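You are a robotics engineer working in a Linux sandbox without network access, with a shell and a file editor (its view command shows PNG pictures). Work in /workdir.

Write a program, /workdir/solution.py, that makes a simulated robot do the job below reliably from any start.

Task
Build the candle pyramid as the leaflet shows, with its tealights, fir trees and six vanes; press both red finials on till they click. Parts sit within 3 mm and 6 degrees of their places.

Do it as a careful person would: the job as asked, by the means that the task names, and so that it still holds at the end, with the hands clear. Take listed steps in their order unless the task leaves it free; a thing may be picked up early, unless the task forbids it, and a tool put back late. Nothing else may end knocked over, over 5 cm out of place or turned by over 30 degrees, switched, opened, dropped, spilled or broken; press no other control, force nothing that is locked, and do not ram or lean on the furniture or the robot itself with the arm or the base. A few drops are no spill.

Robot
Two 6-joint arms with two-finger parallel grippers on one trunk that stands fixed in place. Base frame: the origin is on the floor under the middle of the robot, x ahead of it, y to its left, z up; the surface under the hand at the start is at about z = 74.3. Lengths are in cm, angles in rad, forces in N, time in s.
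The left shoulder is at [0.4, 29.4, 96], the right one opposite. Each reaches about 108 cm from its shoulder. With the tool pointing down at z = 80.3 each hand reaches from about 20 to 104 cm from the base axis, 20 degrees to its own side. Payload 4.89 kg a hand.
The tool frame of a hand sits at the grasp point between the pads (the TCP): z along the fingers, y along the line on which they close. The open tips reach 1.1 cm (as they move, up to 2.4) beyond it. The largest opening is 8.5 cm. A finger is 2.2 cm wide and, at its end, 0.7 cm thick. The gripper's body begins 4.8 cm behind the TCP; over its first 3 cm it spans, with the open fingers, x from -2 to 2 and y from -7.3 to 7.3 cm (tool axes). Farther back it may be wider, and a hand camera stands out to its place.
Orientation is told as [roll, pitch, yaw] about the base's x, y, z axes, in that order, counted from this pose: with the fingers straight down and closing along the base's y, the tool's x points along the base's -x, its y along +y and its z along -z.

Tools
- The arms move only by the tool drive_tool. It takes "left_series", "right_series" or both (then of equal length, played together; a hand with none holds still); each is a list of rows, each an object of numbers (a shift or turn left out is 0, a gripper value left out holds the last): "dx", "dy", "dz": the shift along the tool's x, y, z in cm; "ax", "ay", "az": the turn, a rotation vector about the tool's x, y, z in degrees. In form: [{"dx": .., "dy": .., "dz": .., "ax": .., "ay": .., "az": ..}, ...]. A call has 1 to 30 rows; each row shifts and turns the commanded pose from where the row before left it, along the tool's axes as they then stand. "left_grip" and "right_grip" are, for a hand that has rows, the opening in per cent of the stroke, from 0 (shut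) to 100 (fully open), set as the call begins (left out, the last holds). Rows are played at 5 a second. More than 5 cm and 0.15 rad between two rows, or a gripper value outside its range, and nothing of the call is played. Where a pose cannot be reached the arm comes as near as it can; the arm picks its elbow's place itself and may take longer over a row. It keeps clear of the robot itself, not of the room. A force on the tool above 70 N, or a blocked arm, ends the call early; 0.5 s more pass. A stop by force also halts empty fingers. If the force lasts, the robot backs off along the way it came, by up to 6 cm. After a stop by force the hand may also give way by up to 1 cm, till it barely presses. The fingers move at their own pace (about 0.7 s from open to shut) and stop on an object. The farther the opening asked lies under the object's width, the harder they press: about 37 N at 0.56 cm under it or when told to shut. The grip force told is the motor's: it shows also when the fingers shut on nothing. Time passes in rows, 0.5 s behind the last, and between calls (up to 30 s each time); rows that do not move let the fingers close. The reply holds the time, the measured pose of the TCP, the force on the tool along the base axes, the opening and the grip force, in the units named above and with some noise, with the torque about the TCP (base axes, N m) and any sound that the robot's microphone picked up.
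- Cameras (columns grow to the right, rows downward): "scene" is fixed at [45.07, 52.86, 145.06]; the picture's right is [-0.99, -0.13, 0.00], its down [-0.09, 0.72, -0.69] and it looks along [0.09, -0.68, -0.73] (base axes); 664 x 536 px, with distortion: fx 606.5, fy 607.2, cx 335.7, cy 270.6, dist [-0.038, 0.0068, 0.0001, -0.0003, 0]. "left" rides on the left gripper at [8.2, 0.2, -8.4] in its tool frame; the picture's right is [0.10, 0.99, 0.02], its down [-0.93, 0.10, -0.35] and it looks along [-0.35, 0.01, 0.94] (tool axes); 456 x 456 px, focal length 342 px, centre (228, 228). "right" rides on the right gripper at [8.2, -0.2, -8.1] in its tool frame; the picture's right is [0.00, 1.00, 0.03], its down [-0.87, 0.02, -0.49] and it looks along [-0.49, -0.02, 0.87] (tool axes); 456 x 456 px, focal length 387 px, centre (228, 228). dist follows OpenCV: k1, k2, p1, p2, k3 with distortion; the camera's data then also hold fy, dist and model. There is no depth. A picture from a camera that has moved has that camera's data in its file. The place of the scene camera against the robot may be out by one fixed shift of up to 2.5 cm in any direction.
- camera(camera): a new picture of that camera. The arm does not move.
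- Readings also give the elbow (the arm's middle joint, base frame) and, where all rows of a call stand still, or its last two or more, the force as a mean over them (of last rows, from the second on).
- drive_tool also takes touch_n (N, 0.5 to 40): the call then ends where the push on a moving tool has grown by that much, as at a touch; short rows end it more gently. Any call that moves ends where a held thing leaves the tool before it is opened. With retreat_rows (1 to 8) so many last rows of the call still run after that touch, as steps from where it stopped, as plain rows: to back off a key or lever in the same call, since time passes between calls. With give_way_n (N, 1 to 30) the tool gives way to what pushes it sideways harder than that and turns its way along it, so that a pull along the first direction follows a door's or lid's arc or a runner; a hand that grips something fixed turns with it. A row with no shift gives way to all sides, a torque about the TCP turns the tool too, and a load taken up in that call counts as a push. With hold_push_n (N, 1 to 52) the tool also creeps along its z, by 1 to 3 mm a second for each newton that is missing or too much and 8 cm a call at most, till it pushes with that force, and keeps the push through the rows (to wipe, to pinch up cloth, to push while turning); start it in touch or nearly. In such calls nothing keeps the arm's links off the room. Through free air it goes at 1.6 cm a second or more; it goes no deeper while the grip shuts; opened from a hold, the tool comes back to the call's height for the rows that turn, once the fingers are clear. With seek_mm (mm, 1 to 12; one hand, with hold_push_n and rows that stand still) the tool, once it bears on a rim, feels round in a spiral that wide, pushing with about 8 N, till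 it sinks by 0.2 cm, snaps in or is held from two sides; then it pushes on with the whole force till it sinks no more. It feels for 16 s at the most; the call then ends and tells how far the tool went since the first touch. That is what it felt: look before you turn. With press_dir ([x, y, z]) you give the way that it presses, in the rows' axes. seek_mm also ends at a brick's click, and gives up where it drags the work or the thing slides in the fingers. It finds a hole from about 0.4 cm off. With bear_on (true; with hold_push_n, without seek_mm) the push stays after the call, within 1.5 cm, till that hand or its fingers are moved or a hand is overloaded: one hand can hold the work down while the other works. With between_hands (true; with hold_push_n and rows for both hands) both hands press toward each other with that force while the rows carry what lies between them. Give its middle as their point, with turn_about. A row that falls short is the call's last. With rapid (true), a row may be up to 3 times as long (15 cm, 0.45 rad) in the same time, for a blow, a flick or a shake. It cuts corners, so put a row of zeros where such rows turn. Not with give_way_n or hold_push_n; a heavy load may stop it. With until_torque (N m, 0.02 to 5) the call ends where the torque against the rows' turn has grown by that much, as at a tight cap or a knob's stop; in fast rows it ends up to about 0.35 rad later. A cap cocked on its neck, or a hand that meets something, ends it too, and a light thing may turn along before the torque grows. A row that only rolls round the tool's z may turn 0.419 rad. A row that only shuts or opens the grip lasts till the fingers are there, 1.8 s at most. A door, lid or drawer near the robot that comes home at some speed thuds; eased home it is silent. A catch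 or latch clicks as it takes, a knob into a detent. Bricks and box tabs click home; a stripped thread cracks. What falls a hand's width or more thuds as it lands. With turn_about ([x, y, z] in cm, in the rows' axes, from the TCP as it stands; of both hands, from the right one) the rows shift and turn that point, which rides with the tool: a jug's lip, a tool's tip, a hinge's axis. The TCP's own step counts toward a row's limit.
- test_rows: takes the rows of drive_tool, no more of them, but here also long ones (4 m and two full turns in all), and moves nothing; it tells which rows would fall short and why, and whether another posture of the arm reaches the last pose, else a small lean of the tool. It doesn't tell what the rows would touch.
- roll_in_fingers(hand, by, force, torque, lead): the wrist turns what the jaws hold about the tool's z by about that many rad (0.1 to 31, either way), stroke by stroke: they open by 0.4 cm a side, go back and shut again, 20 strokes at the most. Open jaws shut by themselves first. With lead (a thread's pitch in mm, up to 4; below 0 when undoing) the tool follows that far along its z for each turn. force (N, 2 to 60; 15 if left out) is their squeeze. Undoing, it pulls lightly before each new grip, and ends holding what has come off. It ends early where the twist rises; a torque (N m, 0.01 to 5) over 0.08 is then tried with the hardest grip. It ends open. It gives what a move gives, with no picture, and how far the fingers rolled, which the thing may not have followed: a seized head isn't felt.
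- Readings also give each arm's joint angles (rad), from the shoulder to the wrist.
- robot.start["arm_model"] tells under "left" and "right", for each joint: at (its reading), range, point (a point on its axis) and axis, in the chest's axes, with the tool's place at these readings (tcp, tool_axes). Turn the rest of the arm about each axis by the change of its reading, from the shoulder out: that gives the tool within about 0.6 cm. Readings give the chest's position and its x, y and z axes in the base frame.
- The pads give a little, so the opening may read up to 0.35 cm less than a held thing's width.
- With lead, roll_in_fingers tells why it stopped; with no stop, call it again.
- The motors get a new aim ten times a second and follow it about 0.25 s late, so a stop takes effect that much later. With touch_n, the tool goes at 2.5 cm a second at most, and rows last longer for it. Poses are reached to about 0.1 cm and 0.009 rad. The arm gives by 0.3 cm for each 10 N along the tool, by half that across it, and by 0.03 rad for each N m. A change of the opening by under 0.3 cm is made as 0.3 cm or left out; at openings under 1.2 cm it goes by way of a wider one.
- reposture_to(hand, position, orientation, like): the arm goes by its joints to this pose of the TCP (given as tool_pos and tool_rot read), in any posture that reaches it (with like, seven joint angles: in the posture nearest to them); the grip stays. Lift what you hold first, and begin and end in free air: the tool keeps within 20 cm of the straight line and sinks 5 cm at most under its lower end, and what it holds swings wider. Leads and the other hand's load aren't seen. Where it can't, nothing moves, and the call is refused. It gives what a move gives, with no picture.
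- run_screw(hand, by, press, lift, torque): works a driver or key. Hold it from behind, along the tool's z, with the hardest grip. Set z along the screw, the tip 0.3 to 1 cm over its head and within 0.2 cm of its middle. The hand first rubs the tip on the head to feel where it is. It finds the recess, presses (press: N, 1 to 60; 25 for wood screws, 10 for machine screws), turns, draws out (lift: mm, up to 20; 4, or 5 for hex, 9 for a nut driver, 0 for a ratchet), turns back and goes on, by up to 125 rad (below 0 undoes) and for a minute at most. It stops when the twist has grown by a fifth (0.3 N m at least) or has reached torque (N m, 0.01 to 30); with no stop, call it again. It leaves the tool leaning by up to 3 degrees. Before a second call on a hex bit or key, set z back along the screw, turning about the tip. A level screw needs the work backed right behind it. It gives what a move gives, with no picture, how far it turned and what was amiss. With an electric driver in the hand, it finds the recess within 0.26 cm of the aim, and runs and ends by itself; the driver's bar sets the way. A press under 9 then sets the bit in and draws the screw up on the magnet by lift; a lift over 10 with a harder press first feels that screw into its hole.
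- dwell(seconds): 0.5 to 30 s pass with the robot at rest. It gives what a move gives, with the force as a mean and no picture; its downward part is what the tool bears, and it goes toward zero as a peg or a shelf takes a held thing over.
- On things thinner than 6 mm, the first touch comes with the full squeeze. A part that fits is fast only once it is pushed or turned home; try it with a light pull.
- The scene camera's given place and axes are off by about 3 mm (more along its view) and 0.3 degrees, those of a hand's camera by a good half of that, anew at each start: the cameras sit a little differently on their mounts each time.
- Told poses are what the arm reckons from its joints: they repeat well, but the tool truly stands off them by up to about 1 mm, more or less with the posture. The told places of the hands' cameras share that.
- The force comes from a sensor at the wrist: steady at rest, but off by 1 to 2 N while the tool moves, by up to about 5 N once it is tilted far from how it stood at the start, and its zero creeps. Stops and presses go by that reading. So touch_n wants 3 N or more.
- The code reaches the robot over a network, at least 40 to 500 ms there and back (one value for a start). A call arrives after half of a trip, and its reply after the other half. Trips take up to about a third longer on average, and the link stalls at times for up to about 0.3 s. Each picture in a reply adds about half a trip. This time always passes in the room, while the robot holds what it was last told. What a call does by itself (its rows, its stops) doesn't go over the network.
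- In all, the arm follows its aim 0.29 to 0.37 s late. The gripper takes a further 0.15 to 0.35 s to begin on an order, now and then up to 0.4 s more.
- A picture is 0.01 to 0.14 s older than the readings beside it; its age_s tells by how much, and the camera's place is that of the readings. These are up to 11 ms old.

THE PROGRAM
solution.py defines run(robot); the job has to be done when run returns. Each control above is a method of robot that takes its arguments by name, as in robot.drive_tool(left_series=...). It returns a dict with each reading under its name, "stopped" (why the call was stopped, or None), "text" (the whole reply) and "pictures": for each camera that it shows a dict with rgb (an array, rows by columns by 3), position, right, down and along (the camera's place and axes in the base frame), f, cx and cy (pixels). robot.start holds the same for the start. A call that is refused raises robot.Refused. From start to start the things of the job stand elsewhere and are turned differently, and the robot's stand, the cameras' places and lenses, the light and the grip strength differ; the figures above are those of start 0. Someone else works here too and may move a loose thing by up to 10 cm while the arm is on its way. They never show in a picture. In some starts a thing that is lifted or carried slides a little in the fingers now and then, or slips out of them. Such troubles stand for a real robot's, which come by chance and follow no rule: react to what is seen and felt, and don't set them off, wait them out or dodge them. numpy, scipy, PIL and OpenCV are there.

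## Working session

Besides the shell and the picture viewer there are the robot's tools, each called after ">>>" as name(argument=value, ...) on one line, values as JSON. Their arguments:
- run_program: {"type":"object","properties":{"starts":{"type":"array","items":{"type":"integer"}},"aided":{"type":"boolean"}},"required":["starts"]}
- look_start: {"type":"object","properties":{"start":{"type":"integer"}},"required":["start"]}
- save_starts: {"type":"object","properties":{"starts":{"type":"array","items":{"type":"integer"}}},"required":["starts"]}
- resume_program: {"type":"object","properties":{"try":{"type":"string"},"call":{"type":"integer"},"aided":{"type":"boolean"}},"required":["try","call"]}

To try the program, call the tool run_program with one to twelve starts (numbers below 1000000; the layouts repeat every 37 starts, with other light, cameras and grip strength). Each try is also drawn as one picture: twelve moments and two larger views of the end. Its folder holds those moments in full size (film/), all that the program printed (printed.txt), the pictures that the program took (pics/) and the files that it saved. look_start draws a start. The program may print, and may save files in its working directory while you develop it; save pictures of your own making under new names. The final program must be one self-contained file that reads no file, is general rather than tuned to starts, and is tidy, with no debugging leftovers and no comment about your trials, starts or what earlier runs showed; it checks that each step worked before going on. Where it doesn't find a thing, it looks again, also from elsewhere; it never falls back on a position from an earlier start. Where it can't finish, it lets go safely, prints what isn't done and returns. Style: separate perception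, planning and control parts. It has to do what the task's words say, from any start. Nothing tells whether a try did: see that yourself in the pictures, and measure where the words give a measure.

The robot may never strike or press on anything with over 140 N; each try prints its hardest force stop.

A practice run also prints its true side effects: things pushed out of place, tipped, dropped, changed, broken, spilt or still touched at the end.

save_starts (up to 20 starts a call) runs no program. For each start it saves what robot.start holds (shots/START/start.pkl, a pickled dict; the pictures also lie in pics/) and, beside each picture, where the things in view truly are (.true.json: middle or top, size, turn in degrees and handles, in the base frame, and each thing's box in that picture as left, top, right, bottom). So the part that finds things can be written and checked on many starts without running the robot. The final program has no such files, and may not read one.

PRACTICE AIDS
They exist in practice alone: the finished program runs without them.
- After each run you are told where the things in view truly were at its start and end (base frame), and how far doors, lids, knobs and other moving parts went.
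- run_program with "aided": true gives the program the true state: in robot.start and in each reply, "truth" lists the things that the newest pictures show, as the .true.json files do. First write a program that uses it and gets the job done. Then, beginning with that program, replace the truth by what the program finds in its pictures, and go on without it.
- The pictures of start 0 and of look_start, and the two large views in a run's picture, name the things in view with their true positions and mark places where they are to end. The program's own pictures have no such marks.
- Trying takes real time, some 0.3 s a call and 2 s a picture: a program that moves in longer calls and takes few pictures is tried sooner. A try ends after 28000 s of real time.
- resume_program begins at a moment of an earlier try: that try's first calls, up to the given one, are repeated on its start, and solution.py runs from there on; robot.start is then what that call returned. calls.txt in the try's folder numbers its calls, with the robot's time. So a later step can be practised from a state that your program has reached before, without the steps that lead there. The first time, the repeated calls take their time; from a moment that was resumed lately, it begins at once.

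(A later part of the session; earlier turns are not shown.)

```bash
cd /workdir && cat src/80_job.py
```

```text
# ============================================================================ the job

# Views of each hand's half of the board: target, distance, direction to the camera (x counts
# outward), and the wrist's spin where the calibration needs a certain one.
OVERVIEW = [((30, -7), 46, (0, -0.1, 1), 0), ((28, -10), 42, (0.45, -0.5, 1), 0), ((30, -8), 44, (-0.6, -0.5, 1), 0),
            ((8, -12), 42, (0, -0.15, 1), 0), ((0, -3), 38, (-0.45, 0, 1), 90), ((0, 0), 25, (0, -1, 1), 0),
            ((0, -3), 36, (0.2, 0.1, 1), -90)]
WATCH_ELEVATION = {"crossbar": 20, "finial": 20, "hub": 8, "vane": 40}
NUDGES = 0.1 * np.array([0 * EX, 0 * EX, EX, -EX, EY, -EY])
PATIENCE = 9


class Builder:
    """Builds the pyramid part by part, looking before and after each step."""

    def __init__(self, robot):
        self.rig, self.shunned, self.tries_with_grip = Rig(robot), [], 0

    @property
    def scene(self):
        return self.rig.scene

    @property
    def holder(self):
        return next((hand for hand in self.rig.hands if hand.load), None)

    def build(self):
        self.persist(self.survey)
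        for _ in range(3):
            for kind in JOINTS:
                while self.scene.free_seats(kind):
                    NOTE("state", self)
                    self.persist(self.install, kind)
                if kind == "finial":
                    self.persist(self.secure_finials)
            self.persist(self.audit)
            if not self.undone():
                return
        raise Setback("the pyramid does not pass its last check")

    def undone(self):
        built = [part.kind for part in self.scene.built()] if self.scene else []
        jobs = [f"{count - built.count(kind)} x {kind}" for kind, count in COUNTS.items() if built.count(kind) < count]
        return jobs + ["the click of a finial"] * (self.rig.snaps < built.count("finial"))

    def stand_down(self):
        """Lays down what is held and takes the hands clear."""
        if self.holder:
            self.set_down(self.holder)
        self.rig.untangle()

    def persist(self, step, *arguments):
        """Tries a step until it works, each time with what the last try has shown."""
        self.shunned = []
        trouble = None
        for _ in range(PATIENCE):
            try:
                if isinstance(trouble, NoWay):
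                    self.rig.untangle()
                if isinstance(trouble, LostSight):
                    self.find_pyramid()
                return step(*arguments)
            except Setback as setback:
                print(f"Setback: {setback}.")
                trouble = setback
        raise trouble

    def install(self, kind):
        if self.holder and self.tries_with_grip >= 3:
            self.set_down(self.holder)
        if not self.holder:
            self.search()
            self.take_up(kind)
        if kind == "vane" and not held_by_end(self.holder.load):
            self.hand_over(self.holder)
        plan = plan_seat(self.holder, self.scene, self.shunned)
        for _ in range(4):
            if plan and plan.turn:
                self.turn_rotor(plan.seat.carrier, plan.turn)
                plan = plan_seat(self.holder, self.scene, self.shunned)
        if plan is None or plan.turn:
            self.set_down(self.holder)
            raise Setback(f"the {kind} needs another grip")
        self.put_in(self.holder, plan.seat, plan.tool)

    # ------------------------------------------------------------------------ looking

    def overview(self, hand):
        board, outward = self.scene.base.pose, np.array([-hand.kinematics.mirror[1], 1, 1])
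        views = [self.rig.look(hand, apply(board, outward * [*target, 0]), distance,
                               toward(board[:3, :3] @ (outward * direction), spin * DEG, 3 if spin else 0.5))
                 for target, distance, direction, spin in OVERVIEW]
        self.rig.park(hand)
        return views

    def survey(self):
        """Finds the base plate, calibrates the cameras on it and finds the parts."""
        rig = self.rig
        pictures = dict(rig.robot.start["pictures"])
        for hand in rig.hands:
            rig.rise(hand, hand.rest[2, 3])
        if rig.scene:
            for hand in rig.hands:
                rig.park(hand)
            pictures = {name: rig.robot.camera(camera=name)["pictures"][name] for name in pictures}
        rig.scene = Scene(Body(BASE, rough_base([View(p, told_pose(p), name) for name, p in pictures.items()])))
        rig.scene.unseen = UNSURVEYED
        rig.park(rig.hands[1])
        views = [view for hand in rig.hands for view in self.overview(hand)]
        fit = calibrate(views)
        NOTE("calibrated", fit.support(), views)
        if fit.support() < 0.35:
            raise Setback("the base plate is not clearly seen")
        for view, pose in [(view, fit.camera(k)) for k, view in enumerate(views)]:
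            view.pose, rig.palettes[view.camera] = pose, view.palette
        for hand in rig.hands:
            hand.correction = hand.correction @ fit.mount(hand.side)
        rig.scene = Scene(fit.bodies[0])
        self.collect(views, WHOLE_TABLE)

    def missing(self):
        known = [part.kind for part in self.scene.loose + self.scene.built()]
        return {kind: COUNTS[kind] - known.count(kind) for kind in RESTS if known.count(kind) < COUNTS[kind]}

    def collect(self, views, area):
        scene = self.scene
        for kind, count in self.missing().items():
            scene.loose += find_parts(kind, count, views, scene.base, scene.loose + scene.built(), area)
        NOTE("collected", self.missing(), views, scene)

    def search(self):
        """Looks for parts that were lost sight of: round where they were, then all over the table."""
        rig, scene = self.rig, self.scene
        if len(scene.lost) > 2:
            self.find_pyramid()
        while scene.lost:
            part = scene.lost.pop()
            if part.kind not in self.missing():
                continue
            area, top = scene.area_round(part.middle, 15), local(scene.base.pose, part.point(part.shape.bounds[1]))[2]
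            for hand in rig.hands:
                rig.rise(hand, scene.base.pose[2, 3] + top + 8)
            scene.unseen = [Shape([box(*area, TABLE_Z, min(top, 2 * part.shape.radius))], spacing=5.0)]
            hand = min(rig.hands, key=lambda each: norm(each.rest[:3, 3] - part.middle))
            target = np.r_[part.middle[:2], scene.base.pose[2, 3] - 1]
            try:
                views = self.look_down(hand, target)
            finally:
                scene.unseen = []
            self.collect(views, area)

    def find_pyramid(self):
        """Finds the base plate again, in case the board has been shifted with all that is on it."""
        rig, scene = self.rig, self.scene
        for hand in rig.hands:
            rig.rise(hand, hand.pose[2, 3] + 4)
        if self.holder:
            rig.park(self.holder)
        views = self.look_down(next(hand for hand in rig.hands if not hand.load), scene.base.middle)
        rough = scene.base.at(rough_base(views, [scene.base.pose[2, 3]]))
        fit = max((Fit([(guess, spread((1, 1, 0.05), (0.05, 0.05, 4)))], views, jitter=ARM_PLAY)
                   .run((7, 5, 4), (3, 2, 1.5), (1.5, 1)) for guess in (scene.base, rough)), key=Fit.support)
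        NOTE("pyramid", fit.support(), apart(fit.bodies[0].pose, scene.base.pose), views)
        if fit.support() > 0.25:
            scene.move_board(fit.bodies[0].pose)

    def look_down(self, hand, target):
        return [self.rig.look(hand, target, 38, toward(wanted)) for wanted in ((-0.4, 0.5, 1), (0.1, 0, 1), (-0.4, -0.5, 1))]

    def check_loose(self, view):
        """Notices parts that someone has moved."""
        gone = [part for part in self.scene.loose if is_gone(part, view, self.scene.things(part))]
        NOTE("checked", [part.kind for part in gone], view, self.scene)
        for part in gone:
            self.scene.lose(part)
        if gone:
            raise Setback(f"a {gone[0].kind} is no longer where it was")

    def inspect(self, hand, part):
        """Takes a close look at a loose part."""
        others = self.scene.things(part)
        points = np.array([part.middle, part.point(0, 0, part.shape.middle[2])]) + 0.4 * EZ
        views = self.rig.look_round(hand, points, 50, others)
        found, rating = best_fit(variants(part), views, others, ground=self.scene.base, close=True)
        NOTE("inspected", part.kind, rating, apart(found.pose, part.pose), tilt_of(found.pose) / DEG, views, part, found, others)
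        if rating < 0.15:
            self.scene.lose(part)
            raise Setback(f"a {part.kind} is not where it was")
        part.pose = found.pose

    def refit(self, views, *bodies):
        """Brings the poses of a part and of its carrier up to date; returns their ratings."""
        scene, loads = self.scene, [hand.load for hand in self.rig.hands if hand.load]
        rotors = {body: scene.built(RIDERS[body.kind]) for body in bodies if body.kind in RIDERS}
        for rotor, riders in rotors.items():
            if riders:
                scene.move(rotor, rotor.pose @ turn(EZ * spin_of(rotor, riders, views, scene.things() + loads)))
        others = [body for body in scene.things() + loads if body not in bodies]
        guesses = [best_fit(slid(body), views, scene.things(), close_play, close=True)[0]
                   if body.holder and len(views) > 1 else body for body in bodies]
        fits = fit_together(guesses, views, others, [rotor for rotor in rotors if not rotors[rotor]])
        NOTE("refit", [(b.kind, r, local(b.pose, f.pose[:3, 3]), turn_vector(inverse(b.pose) @ f.pose) / DEG) for b, (f, r) in zip(bodies, fits)], views, bodies, fits, others)
        for body, (found, rating) in reversed(list(zip(bodies, fits))):
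            if rating > 0.15:
                scene.move(body, found.pose)
        return [rating for _, rating in fits]

    def is_seated(self, seat, views):
        """Whether the seat's part sits right. In doubt it looks closely; a part that doesn't is struck off."""
        rig, scene, part = self.rig, self.scene, seat.part
        if self.refit(views, part, seat.carrier)[0] > 0.15 and seat.is_met:
            return True
        hand = min(rig.hands, key=lambda each: norm(each.rest[:3, 3] - part.middle))
        top = seat.perches()[0].point(0, 0, 0.8 * part.shape.bounds[1][2])
        views = rig.look_round(hand, top[None], 30, scene.things(part), count=3)
        self.refit(views, seat.carrier)
        guesses = [guess for perch in seat.perches() for guess in variants(perch)] + [part]
        found, rating = best_fit(guesses, views, scene.things(part), lambda _: spread(0.4, 8), close=True)
        NOTE("inspected", part.kind, rating, apart(found.pose, part.pose), tilt_of(found.pose) / DEG, views, part, found, scene.things(part))
        part.pose = found.pose
        if rating > 0.15 and seat.is_met:
            return True
        scene.empty(seat)
        (scene.loose if rating > 0.2 else scene.lost).append(part)
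        return False

    def audit(self):
        """Looks the whole pyramid over from both sides."""
        rig, scene, views = self.rig, self.scene, []
        rig.untangle()
        for hand in rig.hands:
            for wanted in hand.kinematics.mirror * [(-0.9, 0.3, 0.45), (0.1, 0.9, 0.7)]:
                views.append(rig.look(hand, scene.base.point(0, 0, 10), 32, toward(wanted)))
            rig.park(hand)
        for seat in list(scene.seats):
            if seat.part and not self.is_seated(seat, views):
                print(f"A {seat.kind} has left its place.")

    # ------------------------------------------------------------------------ handling

    def close_on(self, hand, tool, grasp, gently=False):
        """Feels its way to the tool pose and grips; lets go again if nothing of that width is there."""
        rig = self.rig
        blocked = rig.slide(hand, tool @ shift(0, 0, -0.6), 0.5, 4) or rig.slide(hand, tool, 0.2, 4)
        if not blocked or apart(hand.pose, tool) < 0.3:
            if gently:
                rig.grip_gently(hand, grasp.width)
            else:
                rig.set_fingers(hand, grasp.width - 0.8)
            NOTE("gripped", blocked, grasp.width, hand.opening, hand.squeeze, hand.force)
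            if hand.grips and abs(hand.opening - grasp.width) < 0.45:
                return
            rig.set_fingers(hand, max(grasp.opening, hand.opening + 0.6))
        rig.back_off(hand)
        raise Setback("the fingers met something" if blocked else "the grip missed")

    def take_up(self, kind):
        rig, scene = self.rig, self.scene
        if not any(part.kind == kind for part in scene.loose):
            self.collect([view for hand in rig.hands for view in self.overview(hand)], WHOLE_TABLE)
        plan = plan_pickup([part for part in scene.loose if part.kind == kind], kind, rig.hands, scene, self.shunned)
        self.inspect(plan.hand, plan.part)
        plan = plan_pickup([plan.part], kind, rig.hands, scene, self.shunned)
        hand, part = plan.hand, plan.part
        NOTE("pickup", kind, hand.side, plan.cost, plan.grasp.width, angle_between(plan.tool[:3, 2], -EZ) / DEG, plan.tool[:3, 3])
        rig.go(hand, plan.tool @ shift(0, 0, -APPROACH), plan.grasp.opening)
        self.check_loose(rig.view(hand))
        self.shunned.append(plan.tool)
        self.close_on(hand, plan.tool, plan.grasp, gently=kind == "tealight")
        scene.loose.remove(part)
        hand.load, self.tries_with_grip = Body(part.shape, plan.grasp.held, part.scale, hand.side), 0
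        rig.slide(hand, shift(0, 0, max(4, lift_of(kind))) @ hand.aim, 0.7)
        self.check_load(hand)

    def check_load(self, hand):
        """Makes sure that the hand has its part, and sees how it lies in the fingers."""
        if not self.rig.holds(hand):
            part = self.release(hand)
            self.scene.lost.append(part)
            raise Slipped(f"the {part.kind} is not in the fingers")
        self.refit([self.rig.view(hand)], hand.load)

    def release(self, hand):
        part = hand.unload()
        self.rig.set_fingers(hand, max(hand.opening + 0.9, 1.25))
        return part

    def set_down(self, hand):
        tool = plan_set_down(hand, self.rig.hands, self.scene)
        self.rig.go(hand, shift(0, 0, 3) @ tool)
        self.rig.slide(hand, shift(0, 0, -0.5) @ tool, 0.2, 4)
        self.scene.lost.append(self.release(hand))
        self.rig.back_off(hand)

    def hand_over(self, giver):
        """Passes a vane to the other hand, which takes it by the end of its blade."""
        rig, taker, vane = self.rig, self.rig.partner(giver), giver.load
        self.tries_with_grip += 1
        rig.go(giver, plan_handover(giver, taker, self.scene, self.shunned)[0])
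        views = [rig.view(giver)]
        views += rig.look_round(taker, apply(giver.pose, vane.point(np.array([[0, 0, 0.4], [6, 0, 1]]))), 20, [], views)
        if self.refit(views, vane)[0] < 0.15:
            raise Setback("the vane is not clearly seen")
        give, grasp = plan_handover(giver, taker, self.scene, self.shunned)
        self.shunned.append(give)
        rig.go(giver, give)
        if not rig.travel(taker, give @ vane.pose @ grasp.tool @ shift(0, 0, -APPROACH), grasp.opening):
            rig.untangle()
            rig.go(giver, give)
            rig.go(taker, give @ vane.pose @ grasp.tool @ shift(0, 0, -APPROACH), grasp.opening)
        self.refit(views[1:] + [rig.view(giver), rig.view(taker)], vane)
        self.close_on(taker, giver.pose @ vane.pose @ grasp.tool, grasp)
        taker.load, self.tries_with_grip = Body(vane.shape, grasp.held, vane.scale, taker.side), 0
        self.release(giver)
        rig.back_off(giver)
        self.check_load(taker)

    def turn_rotor(self, rotor, angle):
        """Turns the turntable or the hub with the free hand."""
        rig, hand = self.rig, self.rig.partner(self.holder)
        rig.park(self.holder)
        grasp, tools = plan_turning(hand, rotor, angle, self.scene)
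        NOTE("turning", rotor.kind, angle / DEG, len(tools))
        rig.go(hand, tools[0] @ shift(0, 0, -APPROACH), grasp.opening)
        self.close_on(hand, tools[0], grasp)
        try:
            rig.drive(hand, tools[1:])
        finally:
            self.scene.move(rotor, hand.aim @ inverse(tools[0]) @ rotor.pose)
            rig.set_fingers(hand, grasp.width + 0.45)
            rig.back_off(hand)
        self.refit([rig.view(hand)], rotor)

    def watch(self, hand, mating, count=2):
        """Views of a mating by the hand that holds the part and by the other one."""
        rig, views = self.rig, [self.rig.view(hand)]
        screens = self.scene.things(mating.target) + [hand.fingers()]
        elevation = WATCH_ELEVATION.get(mating.seat.kind, 32)
        return views + rig.look_round(rig.partner(hand), mating.points(hand), elevation, screens, views, count)

    def engage(self, hand, mating):
        """Lines the nose up over the mouth by sight and feels it in."""
        rig, scene = self.rig, self.scene
        for nudge in NUDGES:
            rig.slide(hand, mating.tool(hand, mating.standoff, scene), 0.5, 4)
            held, target = self.refit(self.watch(hand, mating), hand.load, mating.target)
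            if held < 0.15:
                self.check_load(hand)
            elif target < 0.15:
                raise LostSight(f"the place of the {hand.load.kind} is not seen")
            hover, nose = mating.tool(hand, mating.standoff, scene), hand.load.point(mating.nose)
            miss = norm(apply(hover, nose) - apply(hand.pose, nose))
            if held < 0.15 or miss > 1 or apart(hand.pose, hover) > 1.5:
                raise Setback(f"the {hand.load.kind} is not over its place")
            if miss > 0.5:
                continue
            if (rig.centre(hand, shift(nudge) @ mating.tool(hand, 0.35, scene), nose)
                    and self.feel_in(hand, mating.axis, mating.height(hand) + mating.depth)):
                return
            rig.slide(hand, shift((mating.standoff - mating.height(hand)) * mating.axis) @ hand.aim)
        raise Setback(f"the {hand.load.kind} does not go in")

    def feel_in(self, hand, axis, distance):
        """Sinks gently by a distance, for as long as the part gives way; says if it got there."""
        start, goal = hand.pose, shift(-(distance + 0.1) * axis) @ hand.aim
        left = distance
        while True:
            touched = self.rig.slide(hand, goal, 0.13, 4)
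            before, left = left, distance - dot((start - hand.pose)[:3, 3], axis)
            NOTE("felt", touched, distance, left, hand.force)
            if not touched or left < 0.12 or before - left < 0.1:
                return left < 0.25

    def lower_in(self, hand, seat):
        rig, scene, snaps = self.rig, self.scene, self.rig.snaps
        for mating in plan_matings(hand, seat, scene):
            self.engage(hand, mating)
        if seat.kind == "crossbar":
            mating.slant = 0
            rig.slide(hand, mating.tool(hand, 0.5 - seat.depth, scene), 0.15, 8)
            self.feel_in(hand, mating.axis, mating.height(hand) + seat.depth)
        if seat.kind == "finial" and rig.snaps == snaps:
            rig.press(hand, -mating.axis)

    def put_in(self, hand, seat, tool):
        rig, scene, above = self.rig, self.scene, shift(0, 0, lift_of(seat.kind)) @ tool
        self.shunned.append(tool)
        rig.go(hand, above)
        self.tries_with_grip += 1
        try:
            self.lower_in(hand, seat)
            part = self.release(hand)
        except Slipped:
            part = scene.lost.pop()
            rig.set_fingers(hand, hand.opening + 1.7)
        except Setback:
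            rig.rise(hand, above[2, 3])
            raise
        scene.fill(seat, part)
        rig.back_off(hand)
        if not self.is_seated(seat, [rig.view(each) for each in rig.hands]):
            raise Setback(f"the {seat.kind} does not sit in its place")

    def secure_finials(self):
        """Presses the finials from above until each has been heard to click."""
        rig, finials = self.rig, self.scene.built("finial")
        for finial in sorted(finials, key=lambda part: -part.middle[2]):
            if rig.snaps < len(finials):
                plan = plan_pressing(finial, rig.hands, self.scene)
                rig.go(plan.hand, plan.tool @ shift(0, 0, -APPROACH), plan.grasp.opening)
                self.close_on(plan.hand, plan.tool, plan.grasp)
                rig.press(plan.hand, -EZ)
                rig.set_fingers(plan.hand, plan.grasp.opening)
                rig.back_off(plan.hand)


def run(robot):
    builder = Builder(robot)
    try:
        builder.build()
        print("The pyramid is built.")
    except Setback as setback:
        print(f"Stopped: {setback}. Not done: {', '.join(builder.undone()) or 'the last check'}.")
    try:
        builder.persist(builder.stand_down)
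    except Setback as setback:
        print(f"The hands could not be cleared: {setback}.")
```

```bash
cd /workdir && cat src/70_control.py src/65_matings.py
```

```text
# ============================================================================ control


def rows_through(start, poses):
    rows = []
    for before, after in zip([start, *poses], poses):
        step = inverse(before) @ after
        values = [*step[:3, 3], *turn_vector(step) / DEG]
        rows.append({key: round(float(v), 4) for key, v in zip(("dx", "dy", "dz", "ax", "ay", "az"), values)})
    return rows


def blend(start, goal, share):
    rotation = turn(share * turn_vector(goal @ inverse(start)))
    return shift(share * (goal - start)[:3, 3]) @ about(start[:3, 3], rotation) @ start


def apart(first, second):
    """How far two poses are apart; 0.1 rad counts as much as 1 cm."""
    return max(norm((first - second)[:3, 3]), 10 * norm(turn_vector(first @ inverse(second))))


def straight(start, goal, step):
    """Poses on the straight way to the goal, at most step apart."""
    count = int(np.ceil(max(apart(start, goal) / step, norm(turn_vector(goal @ inverse(start))) / 0.12, 1)))
    return np.array([blend(start, goal, k / count) for k in range(1, count + 1)])


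class Rig:
    """Moves the arms, works the grippers and takes the pictures."""

    def __init__(self, robot):
        self.robot, self.scene, self.palettes, self.snaps = robot, None, {}, 0
        self.hands = [Hand(side, robot.start) for side in SIDES]

    def partner(self, hand):
        return self.hands[hand is self.hands[0]]

    def ask(self, control, hand, poses, **options):
        try:
            return control(**{f"{hand.side}_series": rows_through(hand.aim, poses)}, **options)
        except self.robot.Refused as refusal:
            raise NoWay(f"the {hand.side} arm refused ({refusal})") from refusal

    def drive(self, hand, poses, opening=None, **options):
        """Plays the poses as rows. Returns whether a touch that was asked for ended them."""
        if opening is not None:
            options[f"{hand.side}_grip"] = float(np.clip(100 * opening / 8.5, 0, 100))
        poses = list(poses)
        for _ in range(len(poses) // 30 + 6):
            if not poses:
                return False
            batch = poses[:30]
            reply = self.ask(self.robot.drive_tool, hand, batch, **options)
            for each in self.hands:
                each.read(reply)
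            self.snaps += reply.get("heard", "").count("snap") - reply.get("heard", "").count("pop")
            stopped = reply["stopped"] or "out of reach" * ("out of reach" in reply["text"])
            if not stopped:
                hand.aim, poses = batch[-1], poses[30:]
            elif "as much as was asked" in stopped:
                run = (batch[-1] - hand.aim)[:3, 3]
                share = dot((hand.pose - hand.aim)[:3, 3], run) / (dot(run, run) + 1e-9)
                hand.aim = blend(hand.aim, batch[-1], np.clip(share, 0, 1))
                return True
            else:
                hand.aim = hand.pose
                NOTE("stopped", stopped[:70], hand.opening, hand.squeeze)
                if "left the tool" not in stopped:
                    break
                if hand.load and not self.holds(hand):
                    self.scene.lost.append(hand.unload())
                    raise Slipped(f"a {self.scene.lost[-1].kind} slipped out of the fingers")
                poses = poses[np.argmin([apart(hand.pose, pose) for pose in batch]):]
        raise Setback(f"the {hand.side} arm did not arrive ({stopped})")

    def reaches(self, hand, poses):
        """Whether the robot itself would play the poses to the end."""
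        return "fall short" not in self.ask(self.robot.test_rows, hand, poses[::-(len(poses) // 30 + 1)][::-1])["text"]

    def travel(self, hand, goal, opening=None):
        """Goes through free air to the goal if there is a way, and says whether there was."""
        crowd = self.partner(hand).spheres()
        for poses in itertools.islice(free_routes(hand, goal, self.scene, crowd, max(hand.opening, opening or 0)), 5):
            if self.reaches(hand, poses):
                hand.trail = [*hand.trail[-60:], *poses]
                self.drive(hand, poses, opening)
                hand.aim = blend(hand.aim, hand.pose, 0.25)
                return True
            NOTE("refused", hand.side, sphere_gaps(*hand.spheres(poses), *crowd).min(), poses, self.hands)
        return False

    def go(self, hand, goal, opening=None):
        """Travels to the goal: if need be by way of the rest pose, or after the other arm has made way."""
        partner = self.partner(hand)
        if self.travel(hand, goal, opening):
            return
        for each in [hand] if partner.load else [partner, hand, partner]:
            if apart(each.pose, each.rest) > 1 and self.travel(each, each.rest) and self.travel(hand, goal, opening):
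                return
        raise NoWay(f"no free way for the {hand.side} arm")

    def park(self, hand):
        """Takes the arm out of the way; a loaded one stays over the table if it can."""
        waiting = tool_pose(self.scene.base.point(-36 * hand.kinematics.mirror[1], -14, 14), np.zeros(3))
        if not (hand.load and self.travel(hand, waiting)) and apart(hand.pose, hand.rest) > 1:
            self.go(hand, hand.rest)

    def untangle(self):
        """Brings both arms to rest, in whichever order they can get there."""
        for hand in 2 * sorted(self.hands, key=lambda each: not each.load):
            if apart(hand.pose, hand.rest) > 1:
                self.travel(hand, hand.rest)

    def rise(self, hand, height):
        """Goes straight up to the height, as far as the arm reaches."""
        poses = straight(hand.aim, shift(0, 0, max(height - hand.aim[2, 3], 0)) @ hand.aim, 3)
        self.drive(hand, poses[np.minimum.accumulate(hand.kinematics.slack(poses)) > 0])

    def slide(self, hand, goal, step=0.5, touch=None):
        """Goes straight to the goal; with touch (N) it stops at that force and says so."""
        return self.drive(hand, straight(hand.aim, goal, step), **({"touch_n": touch} if touch else {}))

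    def centre(self, hand, goal, nose):
        """Goes to the goal and then nudges the tool until a point of it (nose) is in place."""
        if self.slide(hand, goal, 0.4, 4):
            return False
        for _ in range(3):
            miss = apply(goal, nose) - apply(hand.pose, nose)
            NOTE("miss", miss)
            if abs(miss[:2]).max() < 0.055:
                break
            self.slide(hand, shift(0.8 * miss * (abs(miss) > 0.05)) @ hand.aim)
        return True

    def set_fingers(self, hand, opening):
        self.drive(hand, [hand.aim], opening)

    def grip_gently(self, hand, width):
        """Closes in short strokes, each a little tighter, until the pads just hold."""
        for under in np.arange(0.13, 0.3, 0.02):
            self.set_fingers(hand, width - under + 0.4)
            self.set_fingers(hand, width - under)
            first = hand.squeeze
            self.slide(hand, hand.aim)
            NOTE("gentle", under, first, hand.squeeze)
            if min(first, hand.squeeze) > 1.05:
                break

    def holds(self, hand):
        """Whether the hand still has its part. A gentle grip hardly shows in the readings, so there it looks."""
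        return hand.grips or hand.load.kind == "tealight" and not is_gone(hand.load, self.view(hand), [])

    def back_off(self, hand):
        self.slide(hand, hand.aim @ shift(0, 0, -APPROACH), 1.2)

    def press(self, hand, direction, force=52):
        """Pushes harder and harder, up to the force, until something snaps home; then eases off."""
        start, snaps = hand.aim, self.snaps
        for _ in range(20):
            if self.snaps > snaps or -dot(hand.force, direction) > force:
                break
            self.slide(hand, shift(0.15 * direction) @ hand.aim)
            NOTE("pressing", hand.force, local(start, hand.pose[:3, 3]), self.snaps)
        self.slide(hand, start)

    def view(self, hand):
        """A picture by the hand's camera, taken once the arm has settled."""
        time.sleep(0.45)
        picture = self.robot.camera(camera=hand.side)["pictures"][hand.side]
        hand.pose = told_pose(picture) @ inverse(hand.told_mount)
        view = View(picture, told_pose(picture) @ hand.correction, hand.side,
                    {each.side: each.pose for each in self.hands}, [each.fingers() for each in self.hands])
        view.palette = self.palettes.get(hand.side)
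        return view

    def look(self, hand, target, distance, penalty, sees=None):
        """Brings the hand's camera to a good place (see vantage) and takes a picture there."""
        partner = self.partner(hand)
        crowd = partner.spheres() if partner.load else hand.neighbour
        trouble = NoWay(f"the {hand.side} camera finds no place to look from")
        for pose in itertools.islice(vantages(hand, target, distance, penalty, self.scene.obstacles(), crowd, sees), 4):
            try:
                self.go(hand, pose)
                return self.view(hand)
            except NoWay as setback:
                NOTE("look failed", str(setback))
                trouble = setback
        raise trouble

    def look_round(self, hand, points, elevation, screens, earlier=(), count=2):
        """Close views of some points from well apart, past the bodies that may screen them."""
        target, views = points.mean(0), []
        screens = [body for body in screens if body.distance(points).min() > 0.3]

        def penalty(directions, _):
            return (25 * (np.arcsin(directions[:, 2]) - elevation * DEG) ** 2
                    + sum(14 * (directions @ unit(view.eye - target)) ** 2 for view in views)
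                    + sum(5 * (directions @ unit(view.eye - target)) ** 2 for view in earlier))

        def sees(eye):
            return not any(body.screens(points, eye, 0.25).any() for body in screens)

        for _ in range(count):
            views.append(self.look(hand, target, 20, penalty, sees))
        return views


@dataclass
class Mating:
    """A point of the held part (nose) that has to pass a point of the target (mouth) by a depth."""
    seat: Seat
    target: Body
    nose: np.ndarray
    mouth: np.ndarray
    depth: float
    standoff: float = 1.2
    slant: float = 0.0

    @property
    def axis(self):
        return self.seat.pose[:3, 2]

    def points(self, hand):
        return np.array([apply(hand.pose, hand.load.point(self.nose)), self.target.point(self.mouth)])

    def height(self, hand):
        nose, mouth = self.points(hand)
        return dot(nose - mouth, self.axis)

    def tool(self, hand, height, scene):
        """The tool pose that has the part in line with its seat and the nose so far above the mouth."""
        part, seat_pose = hand.load, self.seat.pose
        if part.kind == "crossbar":
            first, second = (post.point(0, 0, POST_TOP) for post in scene.built("post"))
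            seat_pose = frame(seat_pose[:3, 3], cross(self.axis, first - second), self.axis)
        goal = part.at(aligned(part.kind, hand.pose @ part.pose, seat_pose) @ turn(EY * self.slant))
        offset = self.target.point(self.mouth) + height * self.axis - goal.point(self.nose)
        return shift(offset) @ goal.pose @ inverse(part.pose)


def plan_matings(hand, seat, scene):
    """The steps that seat the held part. The crossbar, held aslant, meets one peg after another."""
    nose = EZ * hand.load.shape.bounds[0][2]
    mouth = apply(seat.offset, nose + JOINTS[seat.kind][2] * EZ)
    if seat.kind != "crossbar":
        return [Mating(seat, seat.carrier, nose, mouth, seat.depth)]
    low, high = sorted(scene.built("post"), key=lambda post: -local(hand.pose @ hand.load.pose, post.middle)[0])
    return [Mating(seat, scene.built("turntable")[0], nose, SPINDLE_TOP * EZ, 2.0),
            Mating(seat, low, POST_X * EX, POST_TOP * EZ, 0.45, 1.0, 3.5 * DEG),
            Mating(seat, high, -POST_X * EX, POST_TOP * EZ, 0.6, 0.5, 3.5 * DEG)]


def plan_seat(hand, scene, shunned):
    """The best placing for the part as it is held, or None."""
    placing = best_placing(hand, hand.load.kind, inverse(hand.load.pose), hand.opening, scene, shunned)
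    return placing if np.isfinite(placing.cost) else None


def resting_turns(part):
    """Turns of the tool in which its part would stay put on a flat ground, each with a cost."""
    turns = np.array([tool_pose(np.zeros(3), (0, pitch, 0)) for pitch in np.arange(-60, 61) * DEG])
    if part.kind == "vane":
        return [(turns[20:-20][np.ptp(carried(turns[20:-20], part.corners)[..., 2], axis=1).argmin()], 0)]
    tilts = angle_between((turns @ part.pose)[:, :3, 2], EZ)
    rests = [0, 93 * DEG] if part.kind in ("tree", "post", "finial") else [0]
    return [(turns[abs(tilts - rest).argmin()], 30 * abs(tilts - rest).min() + 3 * rest) for rest in rests]


def plan_set_down(hand, hands, scene):
    """A tool pose that lays the held part on a free spot of the board, where it is easy to take up again."""
    part, base = hand.load, scene.base
    spots = base.point(np.array(list(itertools.product(range(-34, 35, 2), range(-19, 8, 2), [MAT_Z]))))
    room = clearances(scene.things(), spots + 0.5 * EZ, 0.0, part.shape.radius + 3)
    spots = spots[np.argsort(0.02 * norm(spots - hand.pose[:3, 3]) - room)[:12]]
    tools, costs, fingers = [], [], hand_spheres(round(hand.opening, 1))
    for (level, cost), yaw in itertools.product(resting_turns(part), range(0, 360, 30)):
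        tool = turn(EZ * yaw * DEG) @ level
        bottom = apply(tool, part.corners)[:, 2].min()
        fall = max(bottom + 0.1 - (apply(tool, fingers[:, :3])[:, 2] - fingers[:, 3]).min(), 0)
        tools += [shift(spot - [*apply(tool, part.middle)[:2], bottom - fall]) @ tool for spot in spots]
        costs += [cost + 10 * fall] * len(spots)
    tools = np.array(tools)
    costs += working_costs(hand, tools, hand.opening, 0.9, 3, scene)
    costs += 10 * (1 - clearances(scene.things(), carried(tools, part.point(part.shape.skin[::9, :3])), 0.0, 1.0).min(1))
    if not np.isfinite(costs.min()):
        raise Setback(f"no place to set the {part.kind} down")
    tools = tools[np.argsort(costs)][:(costs < costs.min() + 3).sum()]
    if part.kind == "vane" or not scene.free_seats(part.kind):
        return tools[0]
    outcomes = [Body(part.shape, tool @ part.pose, part.scale) for tool in tools[::len(tools) // 16 + 1]]
    return plan_pickup(outcomes, part.kind, hands, scene).part.pose @ inverse(part.pose)
```

```bash
cd /workdir && cat src/50_kinematics.py; cat dev/D.py dev/t3.py dev/wrap.py
```

```text
# ============================================================================ planning

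TOOL_DOWN = np.diag([-1.0, 1.0, -1.0])
SIDES = ("left", "right")


class Setback(Exception):
    """A step did not work out; the job looks again and tries anew."""


class NoWay(Setback):
    """An arm can't get to where it is needed."""


class LostSight(Setback):
    """The pyramid is not seen where it was."""


class Slipped(Setback):
    """A part has left the fingers before they were opened."""




def tool_pose(position, angles):
    pose = shift(position)
    pose[:3, :3] = Rotation.from_euler("xyz", angles).as_matrix() @ TOOL_DOWN
    return pose


def carried(poses, points):
    """Points of a tool frame (n x 3), for each of many poses."""
    return points @ poses[:, :3, :3].transpose(0, 2, 1) + poses[:, None, :3, 3]


class Kinematics:
    """Closed-form joint angles of one arm, elbow up. The right arm mirrors the left one."""

    def __init__(self, side, start):
        model = start["arm_model"][side]
        points, axes = np.array(model["point"]), np.array(model["axis"])
        self.mirror = np.array([1.0, 1.0 if side == "left" else -1.0, 1.0])
        self.root = np.array(start["chest position"]) + points[0]
        self.upper = norm(cross(points[3] - points[1], axes[1]))
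        self.fore = norm(cross(points[4] - points[3], axes[1]))
        self.aside = abs(dot(points[5] - points[0], axes[1]))
        self.neck = abs(dot(points[6] - points[5], axes[5]))
        self.tool = abs(dot(model["tcp"] - points[5], axes[6]))
        self.rest = tool_pose(self.root + self.mirror * [33, 10, 15], np.zeros(3))

    def solve(self, poses):
        """Per pose: swing, pitch, roll and spin of the tool, shoulder and elbow angle."""
        poses = np.reshape(poses, (-1, 4, 4))
        axes = poses[:, :3, :3] * self.mirror * self.mirror[:, None] @ TOOL_DOWN
        wrist = (poses[:, :3, 3] - self.root) * self.mirror + self.tool * axes[:, :, 2]
        spread = np.maximum(norm(wrist[:, :2]), self.aside + 0.1)
        swing = np.arctan2(wrist[:, 1], wrist[:, 0]) + np.arcsin(self.aside / spread)
        ahead, across = heading(swing), heading(swing + np.pi / 2)
        pitch = np.arctan2(dot(ahead, axes[:, :, 2]), axes[:, 2, 2])
        roll = -np.arcsin(np.clip(dot(across, axes[:, :, 2]), -1, 1))
        spin = np.arctan2(dot(across, axes[:, :, 0]), dot(across, axes[:, :, 1]))
        out, up = dot(wrist, ahead) - self.neck * np.cos(pitch), wrist[:, 2] + self.neck * np.sin(pitch)
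        cosine = (out ** 2 + up ** 2 - self.upper ** 2 - self.fore ** 2) / (2 * self.upper * self.fore)
        elbow = np.arccos(np.clip(cosine, -1, 1))
        shoulder = np.arctan2(out, up) - np.arctan2(self.fore * np.sin(elbow),
                                                    self.upper + self.fore * np.cos(elbow))
        return np.stack([swing, pitch, roll, spin, shoulder, elbow], 1)

    def slack(self, poses):
        """How far each pose keeps from joint limits, singular postures and the shoulder; below 0 it is out."""
        swing, pitch, roll, spin, shoulder, elbow = self.solve(poses).T
        wrist = shoulder + elbow - pitch
        hand = carried(np.reshape(poses, (-1, 4, 4)), np.array([(0, 0, 0), (7, 0, -10), (0, 0, -12), (0, 0, -25)]))
        room = norm((hand - self.root) * self.mirror + 14.5 * heading(swing + np.pi / 2)[:, None]).min(1)
        return np.min([1.6 - abs(swing), 1.75 - abs(pitch), 1.3 - abs(roll), 2.98 - abs(spin), shoulder + 0.9,
                       1.85 - shoulder, elbow - 0.2, 2.8 - elbow, wrist + 0.2, 4.5 - wrist, (room - 13) / 10], 0)

    def spheres(self, poses, opening):
        """Centres (poses x n x 3) and radii of spheres that fill the hand and the arm."""
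        poses = np.reshape(poses, (-1, 4, 4))
        swing, pitch, _, _, shoulder, elbow = self.solve(poses).T[..., None]
        ahead, across = heading(swing[:, 0]), heading(swing[:, 0] + np.pi / 2)
        bend = self.upper * (np.sin(shoulder) * ahead + np.cos(shoulder) * EZ)
        fore = self.fore * (np.sin(shoulder + elbow) * ahead + np.cos(shoulder + elbow) * EZ)
        neck = np.cos(pitch) * ahead - np.sin(pitch) * EZ
        links = [(bend + fore - self.aside * across + k * neck, 5.0) for k in (-3, 3)]
        links += [(bend + fore + k * across, 5.0) for k in (-6, 2)]
        links += [(bend + k * fore - 0.7 * across, 5.0) for k in (0.85, 0.68, 0.51, 0.34, 0.17)]
        links += [(bend - 2 * across, 7.0)] + [(k * bend - 14.5 * across, 7.5) for k in (1, 0.75, 0.5, 0.25, 0)]
        arm = np.stack([centre for centre, _ in links], 1) * self.mirror + self.root
        hand = hand_spheres(round(opening, 1))
        return np.hstack([carried(poses, hand[:, :3]), arm]), np.r_[hand[:, 3], [r for _, r in links]]

    def coordinates(self, pose):
        return np.r_[pose[:3, 3], self.solve(pose)[0, :4]]

    def poses(self, coordinates):
        swing = Rotation.from_euler("z", coordinates[:, 3:4])
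        axes = (swing * Rotation.from_euler("YXZ", coordinates[:, 4:])).as_matrix() @ TOOL_DOWN
        poses = np.tile(np.eye(4), (len(coordinates), 1, 1))
        poses[:, :3, :3] = axes * self.mirror * self.mirror[:, None]
        poses[:, :3, 3] = coordinates[:, :3]
        return poses

    def travel(self, pose, goals):
        """Roughly the seconds that it takes from a pose to each goal."""
        goals = np.reshape(goals, (-1, 4, 4))
        swing, pitch, roll, spin = (self.solve(goals) - self.solve(pose)).T[:4]
        turning = np.sqrt((swing + spin) ** 2 + pitch ** 2 + roll ** 2)
        return np.maximum(turning / 0.7, norm(goals[:, :3, 3] - pose[:3, 3]) / 23)

    def route(self, waypoints):
        """Poses one row apart through the waypoints, with rounded corners and soft ends."""
        knots = [self.coordinates(pose) for pose in waypoints]
        fine = np.vstack([np.linspace(a, b, 12) for a, b in zip(knots, knots[1:])])
        poses = self.poses(fine)
        turns = norm(turn_vector(poses[:-1, :3, :3].transpose(0, 2, 1) @ poses[1:, :3, :3]))
        clock = np.r_[0, np.cumsum(np.maximum(norm(np.diff(fine[:, :3], axis=0)) / 4.7, turns / 0.14) + 1e-9)]
        ticks = np.linspace(-1, clock[-1] + 1, int(np.ceil(clock[-1])) + 3)[1:, None] + np.linspace(-1, 1, 7)
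        return self.poses(np.stack([np.interp(ticks, clock, column).mean(1) for column in fine.T], 1))


def clearances(bodies, centres, radii, beyond=3.0):
    """For each sphere its distance from the nearest body, capped at beyond."""
    points = centres.reshape(-1, 3)
    radii = np.broadcast_to(radii, centres.shape[:-1]).ravel()
    gaps = np.full(len(points), beyond)
    for body in bodies:
        low, high = body.shape.bounds
        inside = local(body.pose, points) / body.scale
        near = body.scale * np.maximum(low - inside, inside - high).max(1) - radii < gaps
        if near.any():
            gaps[near] = np.minimum(gaps[near], body.scale * body.shape.distance(inside[near]) - radii[near])
    return gaps.reshape(centres.shape[:-1])


def sphere_gaps(centres, radii, others, other_radii):
    """For each sphere its distance from the nearest of some other spheres."""
    others = others.reshape(-1, len(other_radii), 3)
    other_radii, others = np.tile(other_radii, len(others)), others.reshape(-1, 3)
    squares = dot(centres, centres)[..., None] + dot(others, others) - 2 * centres @ others.T
    return (np.sqrt(np.maximum(squares, 0)) - other_radii).min(-1) - radii

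"""dev helpers: loads all src files into one namespace"""
import glob,pickle,json,time,sys,os
_src=''.join(open(f).read() for f in sorted(glob.glob('/workdir/src/*.py')))
open(f'/workdir/tmp/all.py','w').write(_src)
exec(compile(_src,'/workdir/tmp/all.py','exec'))
np.set_printoptions(suppress=True,precision=3,linewidth=170)
SV=sorted(int(os.path.basename(f)[:-4]) for f in glob.glob('/workdir/data/sv/*.pkl'))
def load_views(n):
    d=pickle.load(open(f'/workdir/data/sv/{n}.pkl','rb')); out=[]
    for s,tag,pic,tools,op in d['log']:
        v=View(pic,told_pose(pic),s,tools,[Body(finger_shape(round(op[k],1)),tools[k]) for k in tools]); v.tag=tag; v.op=op; out.append(v)
    return out
def truth(n):
    T={}
    for f in glob.glob(f'/workdir/shots/{n%37}/pics/*.true.json'):
        j=json.load(open(f))
        for t in (j if isinstance(j,list) else j['things']): T[(t['name'],tuple(t['centre']))]=t
    return list(T.values())
def overlay(v,bodies,others=(),centre=None,half=None,size=456,pose=None,text=None,cols=((0,255,0),(0,255,255),(255,0,255))):
    if centre is None: c=v.size/2-.5; h=v.size.max()/2
    else: c=v.project(np.asarray(centre,float)); h=half*v.focal[0]/norm(centre-v.eye)
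    k=size/2/h; M=np.array([[k,0,size/2-k*c[0]],[0,k,size/2-k*c[1]]])
    im=cv2.warpAffine(v.rgb[...,::-1],M,(size,size),flags=cv2.INTER_CUBIC)
    for i,b in enumerate(bodies):
        o=visible_outline(b,v,list(others)+list(bodies)); px=v.project(apply(b.parent(v)@b.pose,b.scale*o.points),pose)
        for p in (px*k+M[:,2]).round().astype(int):
            if 0<=p[0]<size and 0<=p[1]<size: im[p[1]:p[1]+1+(k>2),p[0]:p[0]+1+(k>2)]=cols[i%len(cols)]
    if text: cv2.putText(im,text,(3,12),0,.42,(255,255,255),1)
    return im
def mont(ims,cols,out='/workdir/v/a.png'):
    ims=list(ims)
    while len(ims)%cols: ims.append(ims[0]*0)
    cv2.imwrite(out,np.vstack([np.hstack(ims[k:k+cols]) for k in range(0,len(ims),cols)]))
def cal_views(n):
    V=[v for v in load_views(n) if v.tag!='rest']; P,s,C,M=pickle.load(open(f'/workdir/tmp/cal{n}.pkl','rb'))
    for v,c in zip(V,C): v.pose=c
    pal=palettes(V,P)
    for v in V: v.palette=pal[v.camera]
    return V,Body(BASE,P,s)
def true_bodies(n,s):
    out=[]
    for t in truth(n):
        kind=next(k for k,w in (('tealight','tealight'),('turntable','turntable'),('tree','tree'),('post','post'),('crossbar','crossbar'),('hub','hub'),('finial','finial'),('vane','wooden vane'),(None,'')) if w in t['name'])
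        if kind and t.get('tilt',0)<5:
            sh=SHAPES[kind]; out.append((kind,Body(sh,upright(t['centre'],t['yaw']*DEG)@shift(-s*sh.middle),s)))
    return out
def paramfit(make,p0,sig,obs,reaches=(3,2,1.5,1,1,.8)):
    """make(p)->Shape ; obs=[(view,pose,scale,others)] ; numeric fit of shape parameters"""
    p=np.array(p0,float); sig=np.array(sig,float)
    for reach in reaches:
        sh=make(p); shs=[make(p+1e-4*e) for e in np.eye(len(p))]; H=np.diag(sig**-2.); g=-H@(p-p0); a=b=0
        for v,pose,s,others in obs:
            body=Body(sh,pose,s); o=visible_outline(body,v,others)
            if len(o.points)<4: continue
            m=EdgeMatch(body,o,v,v.pose,reach); J=[]
            for s2 in shs:
                q=s2.outline(local(pose,v.eye)/s).points; d=q[((o.points[:,None]-q)**2).sum(-1).argmin(1)]-o.points; d[norm(d)>2e-3]=0
                J.append(dot(s*d@pose[:3,:3].T,m.gradient)/1e-4)
            J=np.array(J).T; w=m.weights(reach); H+=(J.T*w*4)@J; g+=(J.T*w*4)@m.offset; a+=w.sum(); b+=m.share.sum()
        p+=np.linalg.solve(H,g)
    return p,a/(b+1)
NOTES=[]
def NOTE(*a): NOTES.append(a)
TRUEKINDS={'red tealight':'tealight','turntable with spindle':'turntable','green fir tree':'tree','turned post':'post','brown crossbar':'crossbar','slotted vane hub':'hub','wooden vane':'vane','red finial':'finial'}
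_W={}
def entry(folder,pos):
    """load a NOTE entry of a run"""
    if not _W:
        src=open('/workdir/dev/wrap.py').read(); exec(src[:src.index('def _txt')],globals()); _W[1]=1
    folder=glob.glob(f'/workdir/runs/{folder}')[0]; f=open(folder+'/log.pkl','rb'); f.seek(pos); u=_U(f); u.folder=folder; return u.load()
def lines(folder,tag):
    import re
    return [(int(l.split()[0]),l.rstrip()) for l in open(glob.glob(f'/workdir/runs/{folder}')[0]+'/log.txt') if re.match(r'\d+ \d+ \d+ '+tag,l)]
def tiles(e,half=4,size=300,raw=False,focus=None):
    if e[0]=='refit': V,B,O=e[2],[f for f,_ in e[4]],e[5]
    elif e[0]=='inspected': V,B,O=e[5],[e[7]],e[8]
    elif e[0]=='shown': V,B,O=e[3],[e[5]],[]
    elif e[0]=='checked': return [overlay(e[2],[] if raw else e[3].loose,size=size)]
    elif e[0]=='collected': return [overlay(v,[] if raw else e[3].loose,size=size) for v in e[2]]
    c=B[0].middle if focus is None else B[0].point(focus)
    return [overlay(v,[] if raw else B,O,apply(B[0].parent(v),c),half,size,text=v.name) for v in V]
@lru_cache(None)
def _picmap(folder):
    calls=[l.split() for l in open(folder+'/calls.txt')]; n=int(open(folder+'/log.txt').read().strip().split('\n')[-1].split()[1]); off=len(calls)-n
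    cams=[int(c[0])-off for c in calls if c[3]=='camera' and int(c[0])>off]
    fs=sorted(glob.glob(folder+'/pics/*.png'),key=lambda f:int(os.path.basename(f).split('_')[0])); return dict(zip(cams,fs[-len(cams):]))
def _picfile(folder,name): return _picmap(folder)[int(name.split('_')[0])-1]
from D import *
from fake import Fake
import D
def setup(n):
    st=pickle.load(open(f'/workdir/shots/{n%37}/start.pkl','rb')); P,s=pickle.load(open(f'/workdir/tmp/cal{n}.pkl','rb'))[:2]
    sc=Scene(Body(BASE,P,s)); sc.loose=[Body(SHAPES[k],p,s) for k,p in pickle.load(open(f'/workdir/tmp/found{n}.pkl','rb'))]
    return sc,[Hand(d,st) for d in SIDES]
def stuck(n):
    sc,H=setup(n); out=[]; costs=[]
    for kind in JOINTS:
        while sc.free_seats(kind):
            parts=[p for p in sc.loose if p.kind==kind]
            try: pl=plan_pickup(parts,kind,H,sc,[]); part=pl.part; costs+=[f'{kind}:{pl.cost:.0f}']*int(pl.cost>11)
            except Setback: part=parts[0]; out.append(part.at(part.pose))
            sc.loose.remove(part); seat=sc.free_seats(kind)[0]; part.pose=seat.pose; sc.fill(seat,part)
    print(n,'stuck',[(p.kind,round(tilt_of(p.pose)/DEG)) for p in out],costs,flush=True)
    return out
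if __name__=='__main__':
    T=[]
    for n in map(int,sys.argv[1:]):
        S=stuck(n)
        if S: V,_=cal_views(n)
        for p in S:
            v=max((v for v in V if v.shows(v.project(p.middle),30)),key=lambda v:unit(v.eye-p.middle)[2]); T.append(overlay(v,[p],[],p.middle,6,280,text=f'{n} {p.kind}'))
    if T: mont(T,4)


# ---- dev wrapper
import pickle,io,base64,time,traceback,builtins
np.set_printoptions(suppress=True,precision=2,linewidth=200)
_REG={'base':BASE,'trunk':TRUNK,**SHAPES,**{f'b{i}':s for i,s in enumerate(BOARD)},**{f'k{i}':s for i,s in enumerate(KEEP_OUT)},**{f'u{i}':s for i,s in enumerate(UNSURVEYED)}}
_INV={id(s):k for k,s in _REG.items()}
class _Robot:
    def __init__(s,r): s.r=r; s.start=r.start; s.Refused=r.Refused; s.n=0; s.t=0; s.ids={}; s.keep=[]
    def __getattr__(s,name):
        def f(**k):
            s.n+=1; rep=getattr(s.r,name)(**k); s.t=rep.get('time_s',s.t)
            for c,p in rep.get('pictures',{}).items(): s.ids[id(p['rgb'])]=f'{s.n+1:03d}_{c}'
            extra=[l for l in rep['text'].split('\n') if l and not l.startswith(('left_','right_','chest','time_s','left joints','right joints'))]
            if name=='drive_tool' or 'fall short' in rep['text']: print(s.n,s.t,{a:(len(b) if 'series' in a else b) for a,b in k.items()},extra,{a:b for a,b in rep.items() if a not in s.start and 'allow' not in a and 'mean' not in a},file=_F['raw'],flush=True)
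            return rep
        return f
class _P(pickle.Pickler):
    def persistent_id(s,o):
        if isinstance(o,_Robot): return ('robot',)
        if isinstance(o,type) and globals().get(o.__name__) is o and o is not Rotation: return ('cls',o.__name__)
        if isinstance(o,Shape):
            if id(o) in _INV: return ('shape',_INV[id(o)])
            if o.solids[0].paint==BLACK: return ('finger',round(2*float(o.solids[0].top[:,1].min()),1))
        if isinstance(o,View): return ('view',_F['robot'].ids.get(id(o.rgb)),{k:v for k,v in vars(o).items() if k not in('rgb','paints','channels','chroma')})
class _U(pickle.Unpickler):
    folder=None
    def persistent_load(s,p):
        if p[0]=='robot': return _F.get('robot')
        if p[0]=='cls': return globals()[p[1]]
        if p[0]=='shape': return _REG[p[1]]
        if p[0]=='finger': return finger_shape(p[1])
        v=View.__new__(View); v.__dict__.update(p[2]); v.paints={}; v.name=p[1]
        if s.folder: v.rgb=cv2.imread(_picfile(s.folder,p[1]))[...,::-1].copy()
        return v
_F={}
def _txt(a):
    if isinstance(a,(bool,np.bool_,str,int,dict)) or a is None: return str(a)
    if isinstance(a,(float,np.floating)): return f'{a:.2f}'
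    if isinstance(a,np.ndarray): return '['+' '.join(f'{x:.2f}' for x in a.ravel())+']' if a.size<10 else ''
    if isinstance(a,(list,tuple)) and not any(isinstance(x,(View,Body)) or isinstance(x,tuple) and isinstance(x[0],Body) for x in a): return ' '.join(map(_txt,a))
    return ''
def NOTE(*a):
    if 'log' not in _F: return
    r=_F['robot']; pos=_F['pkl'].tell(); _P(_F['pkl']).dump(a); _F['pkl'].flush()
    builtins.print(pos,r.n,round(r.t),' '.join(filter(None,map(_txt,a))),file=_F['log'],flush=True)
    if a[0]=='state' and _STOP and len(a[1].scene.built())>=_STOP: raise KeyboardInterrupt
def print(*a,**k):
    if 'file' not in k: NOTE('PRINT',*a)
    if 'file' in k or not str(a[0]).startswith('Setback'): builtins.print(*a,**k)
_run=run
def run(robot):
    _F.update(robot=_Robot(robot),log=open('log.txt','w'),pkl=open('log.pkl','wb'),raw=open('raw.txt','w'))
    if _STATE:
        b=_U(io.BytesIO(base64.b64decode(_STATE))).load()[1]
        Builder.__init__=lambda s,r: s.__dict__.update(b.__dict__); Builder.survey=lambda s:None; b.rig.__dict__.setdefault("snaps",0)
    try: _run(_F['robot'])
    except KeyboardInterrupt: pass
    except Exception: print(traceback.format_exc()[-900:])
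    NOTE('end',time.process_time())
```

```bash
cd /workdir && awk '$2>=540 && $2<=590' runs/024_start28/log.txt | cut -c1-200; awk '$1>=545 && $1<=582' runs/024_start28/raw.txt | cut -c1-220; grep -n "state" runs/024_start28/log.txt | tail -3
```

```text
1222815 544 916 inspected vane 0.65 0.09 2.96
1230205 544 916 pickup vane right 2.99 1.07 2.96 [51.80 -33.00 78.54]
1230472 547 920 there vane 1.28 0.99 0.52
1230645 547 920 there vane 0.94 0.98 0.52
1230818 547 920 checked
1240298 550 927 gripped False 1.07 1.12 58.40 [-1.30 0.00 1.00]
1240532 552 929 refit vane 0.56 [0.01 0.02 0.03] [0.31 -0.99 0.09]
1247163 561 943 refit vane 0.46 [-0.04 0.05 0.03] [-0.28 0.65 -0.05]
1255637 567 951 refit vane 0.52 [-0.00 -0.03 0.01] [1.09 0.07 -0.12]
1264796 570 958 gripped False 0.23 0.29 70.00 [0.70 0.60 0.20]
1265030 573 962 refit vane 0.57 [-0.01 0.05 0.06] [1.70 1.15 -1.74]
1271660 585 986 refit vane 0.44 [-0.05 -0.01 0.01] [-0.78 -1.05 1.90] hub 0.55 [-0.03 -0.02 -0.03] [0.15 -0.10 0.01]
1280483 586 989 miss [-0.05 0.03 0.12]
1280664 587 992 felt False 1.46 -0.02 [1.50 -3.70 1.10]
546 920.3 {'right_series': 8, 'right_grip': 25.54255352971705} [] {}
548 923.4 {'right_series': 8, 'touch_n': 4} [] {}
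549 925.0 {'right_series': 4, 'touch_n': 4} [] {}
550 926.6 {'right_series': 1, 'right_grip': 3.1896123532464586} [] {}
551 928.6 {'right_series': 6} [] {}
554 934.8 {'right_series': 15} [] {}
557 938.3 {'left_series': 8} [] {}
560 942.8 {'left_series': 13} [] {}
563 946.6 {'right_series': 3} [] {}
565 950.6 {'left_series': 14, 'left_grip': 14.514097240708319} [] {}
568 955.5 {'left_series': 8, 'touch_n': 4} [] {}
569 956.9 {'left_series': 3, 'touch_n': 4} [] {}
570 958.5 {'left_series': 1, 'left_grip': 0.0} [] {}
571 960.0 {'right_series': 1, 'right_grip': 23.764705882352942} [] {}
572 961.6 {'right_series': 4} [] {}
575 967.6 {'right_series': 20} [] {}
577 975.5 {'left_series': 28} [] {}
578 976.5 {'left_series': 1, 'touch_n': 4} [] {}
581 980.5 {'right_series': 11} [] {}
214:1099745 506 849 state
227:1181623 538 904 state
269:1401345 688 1148 state
```

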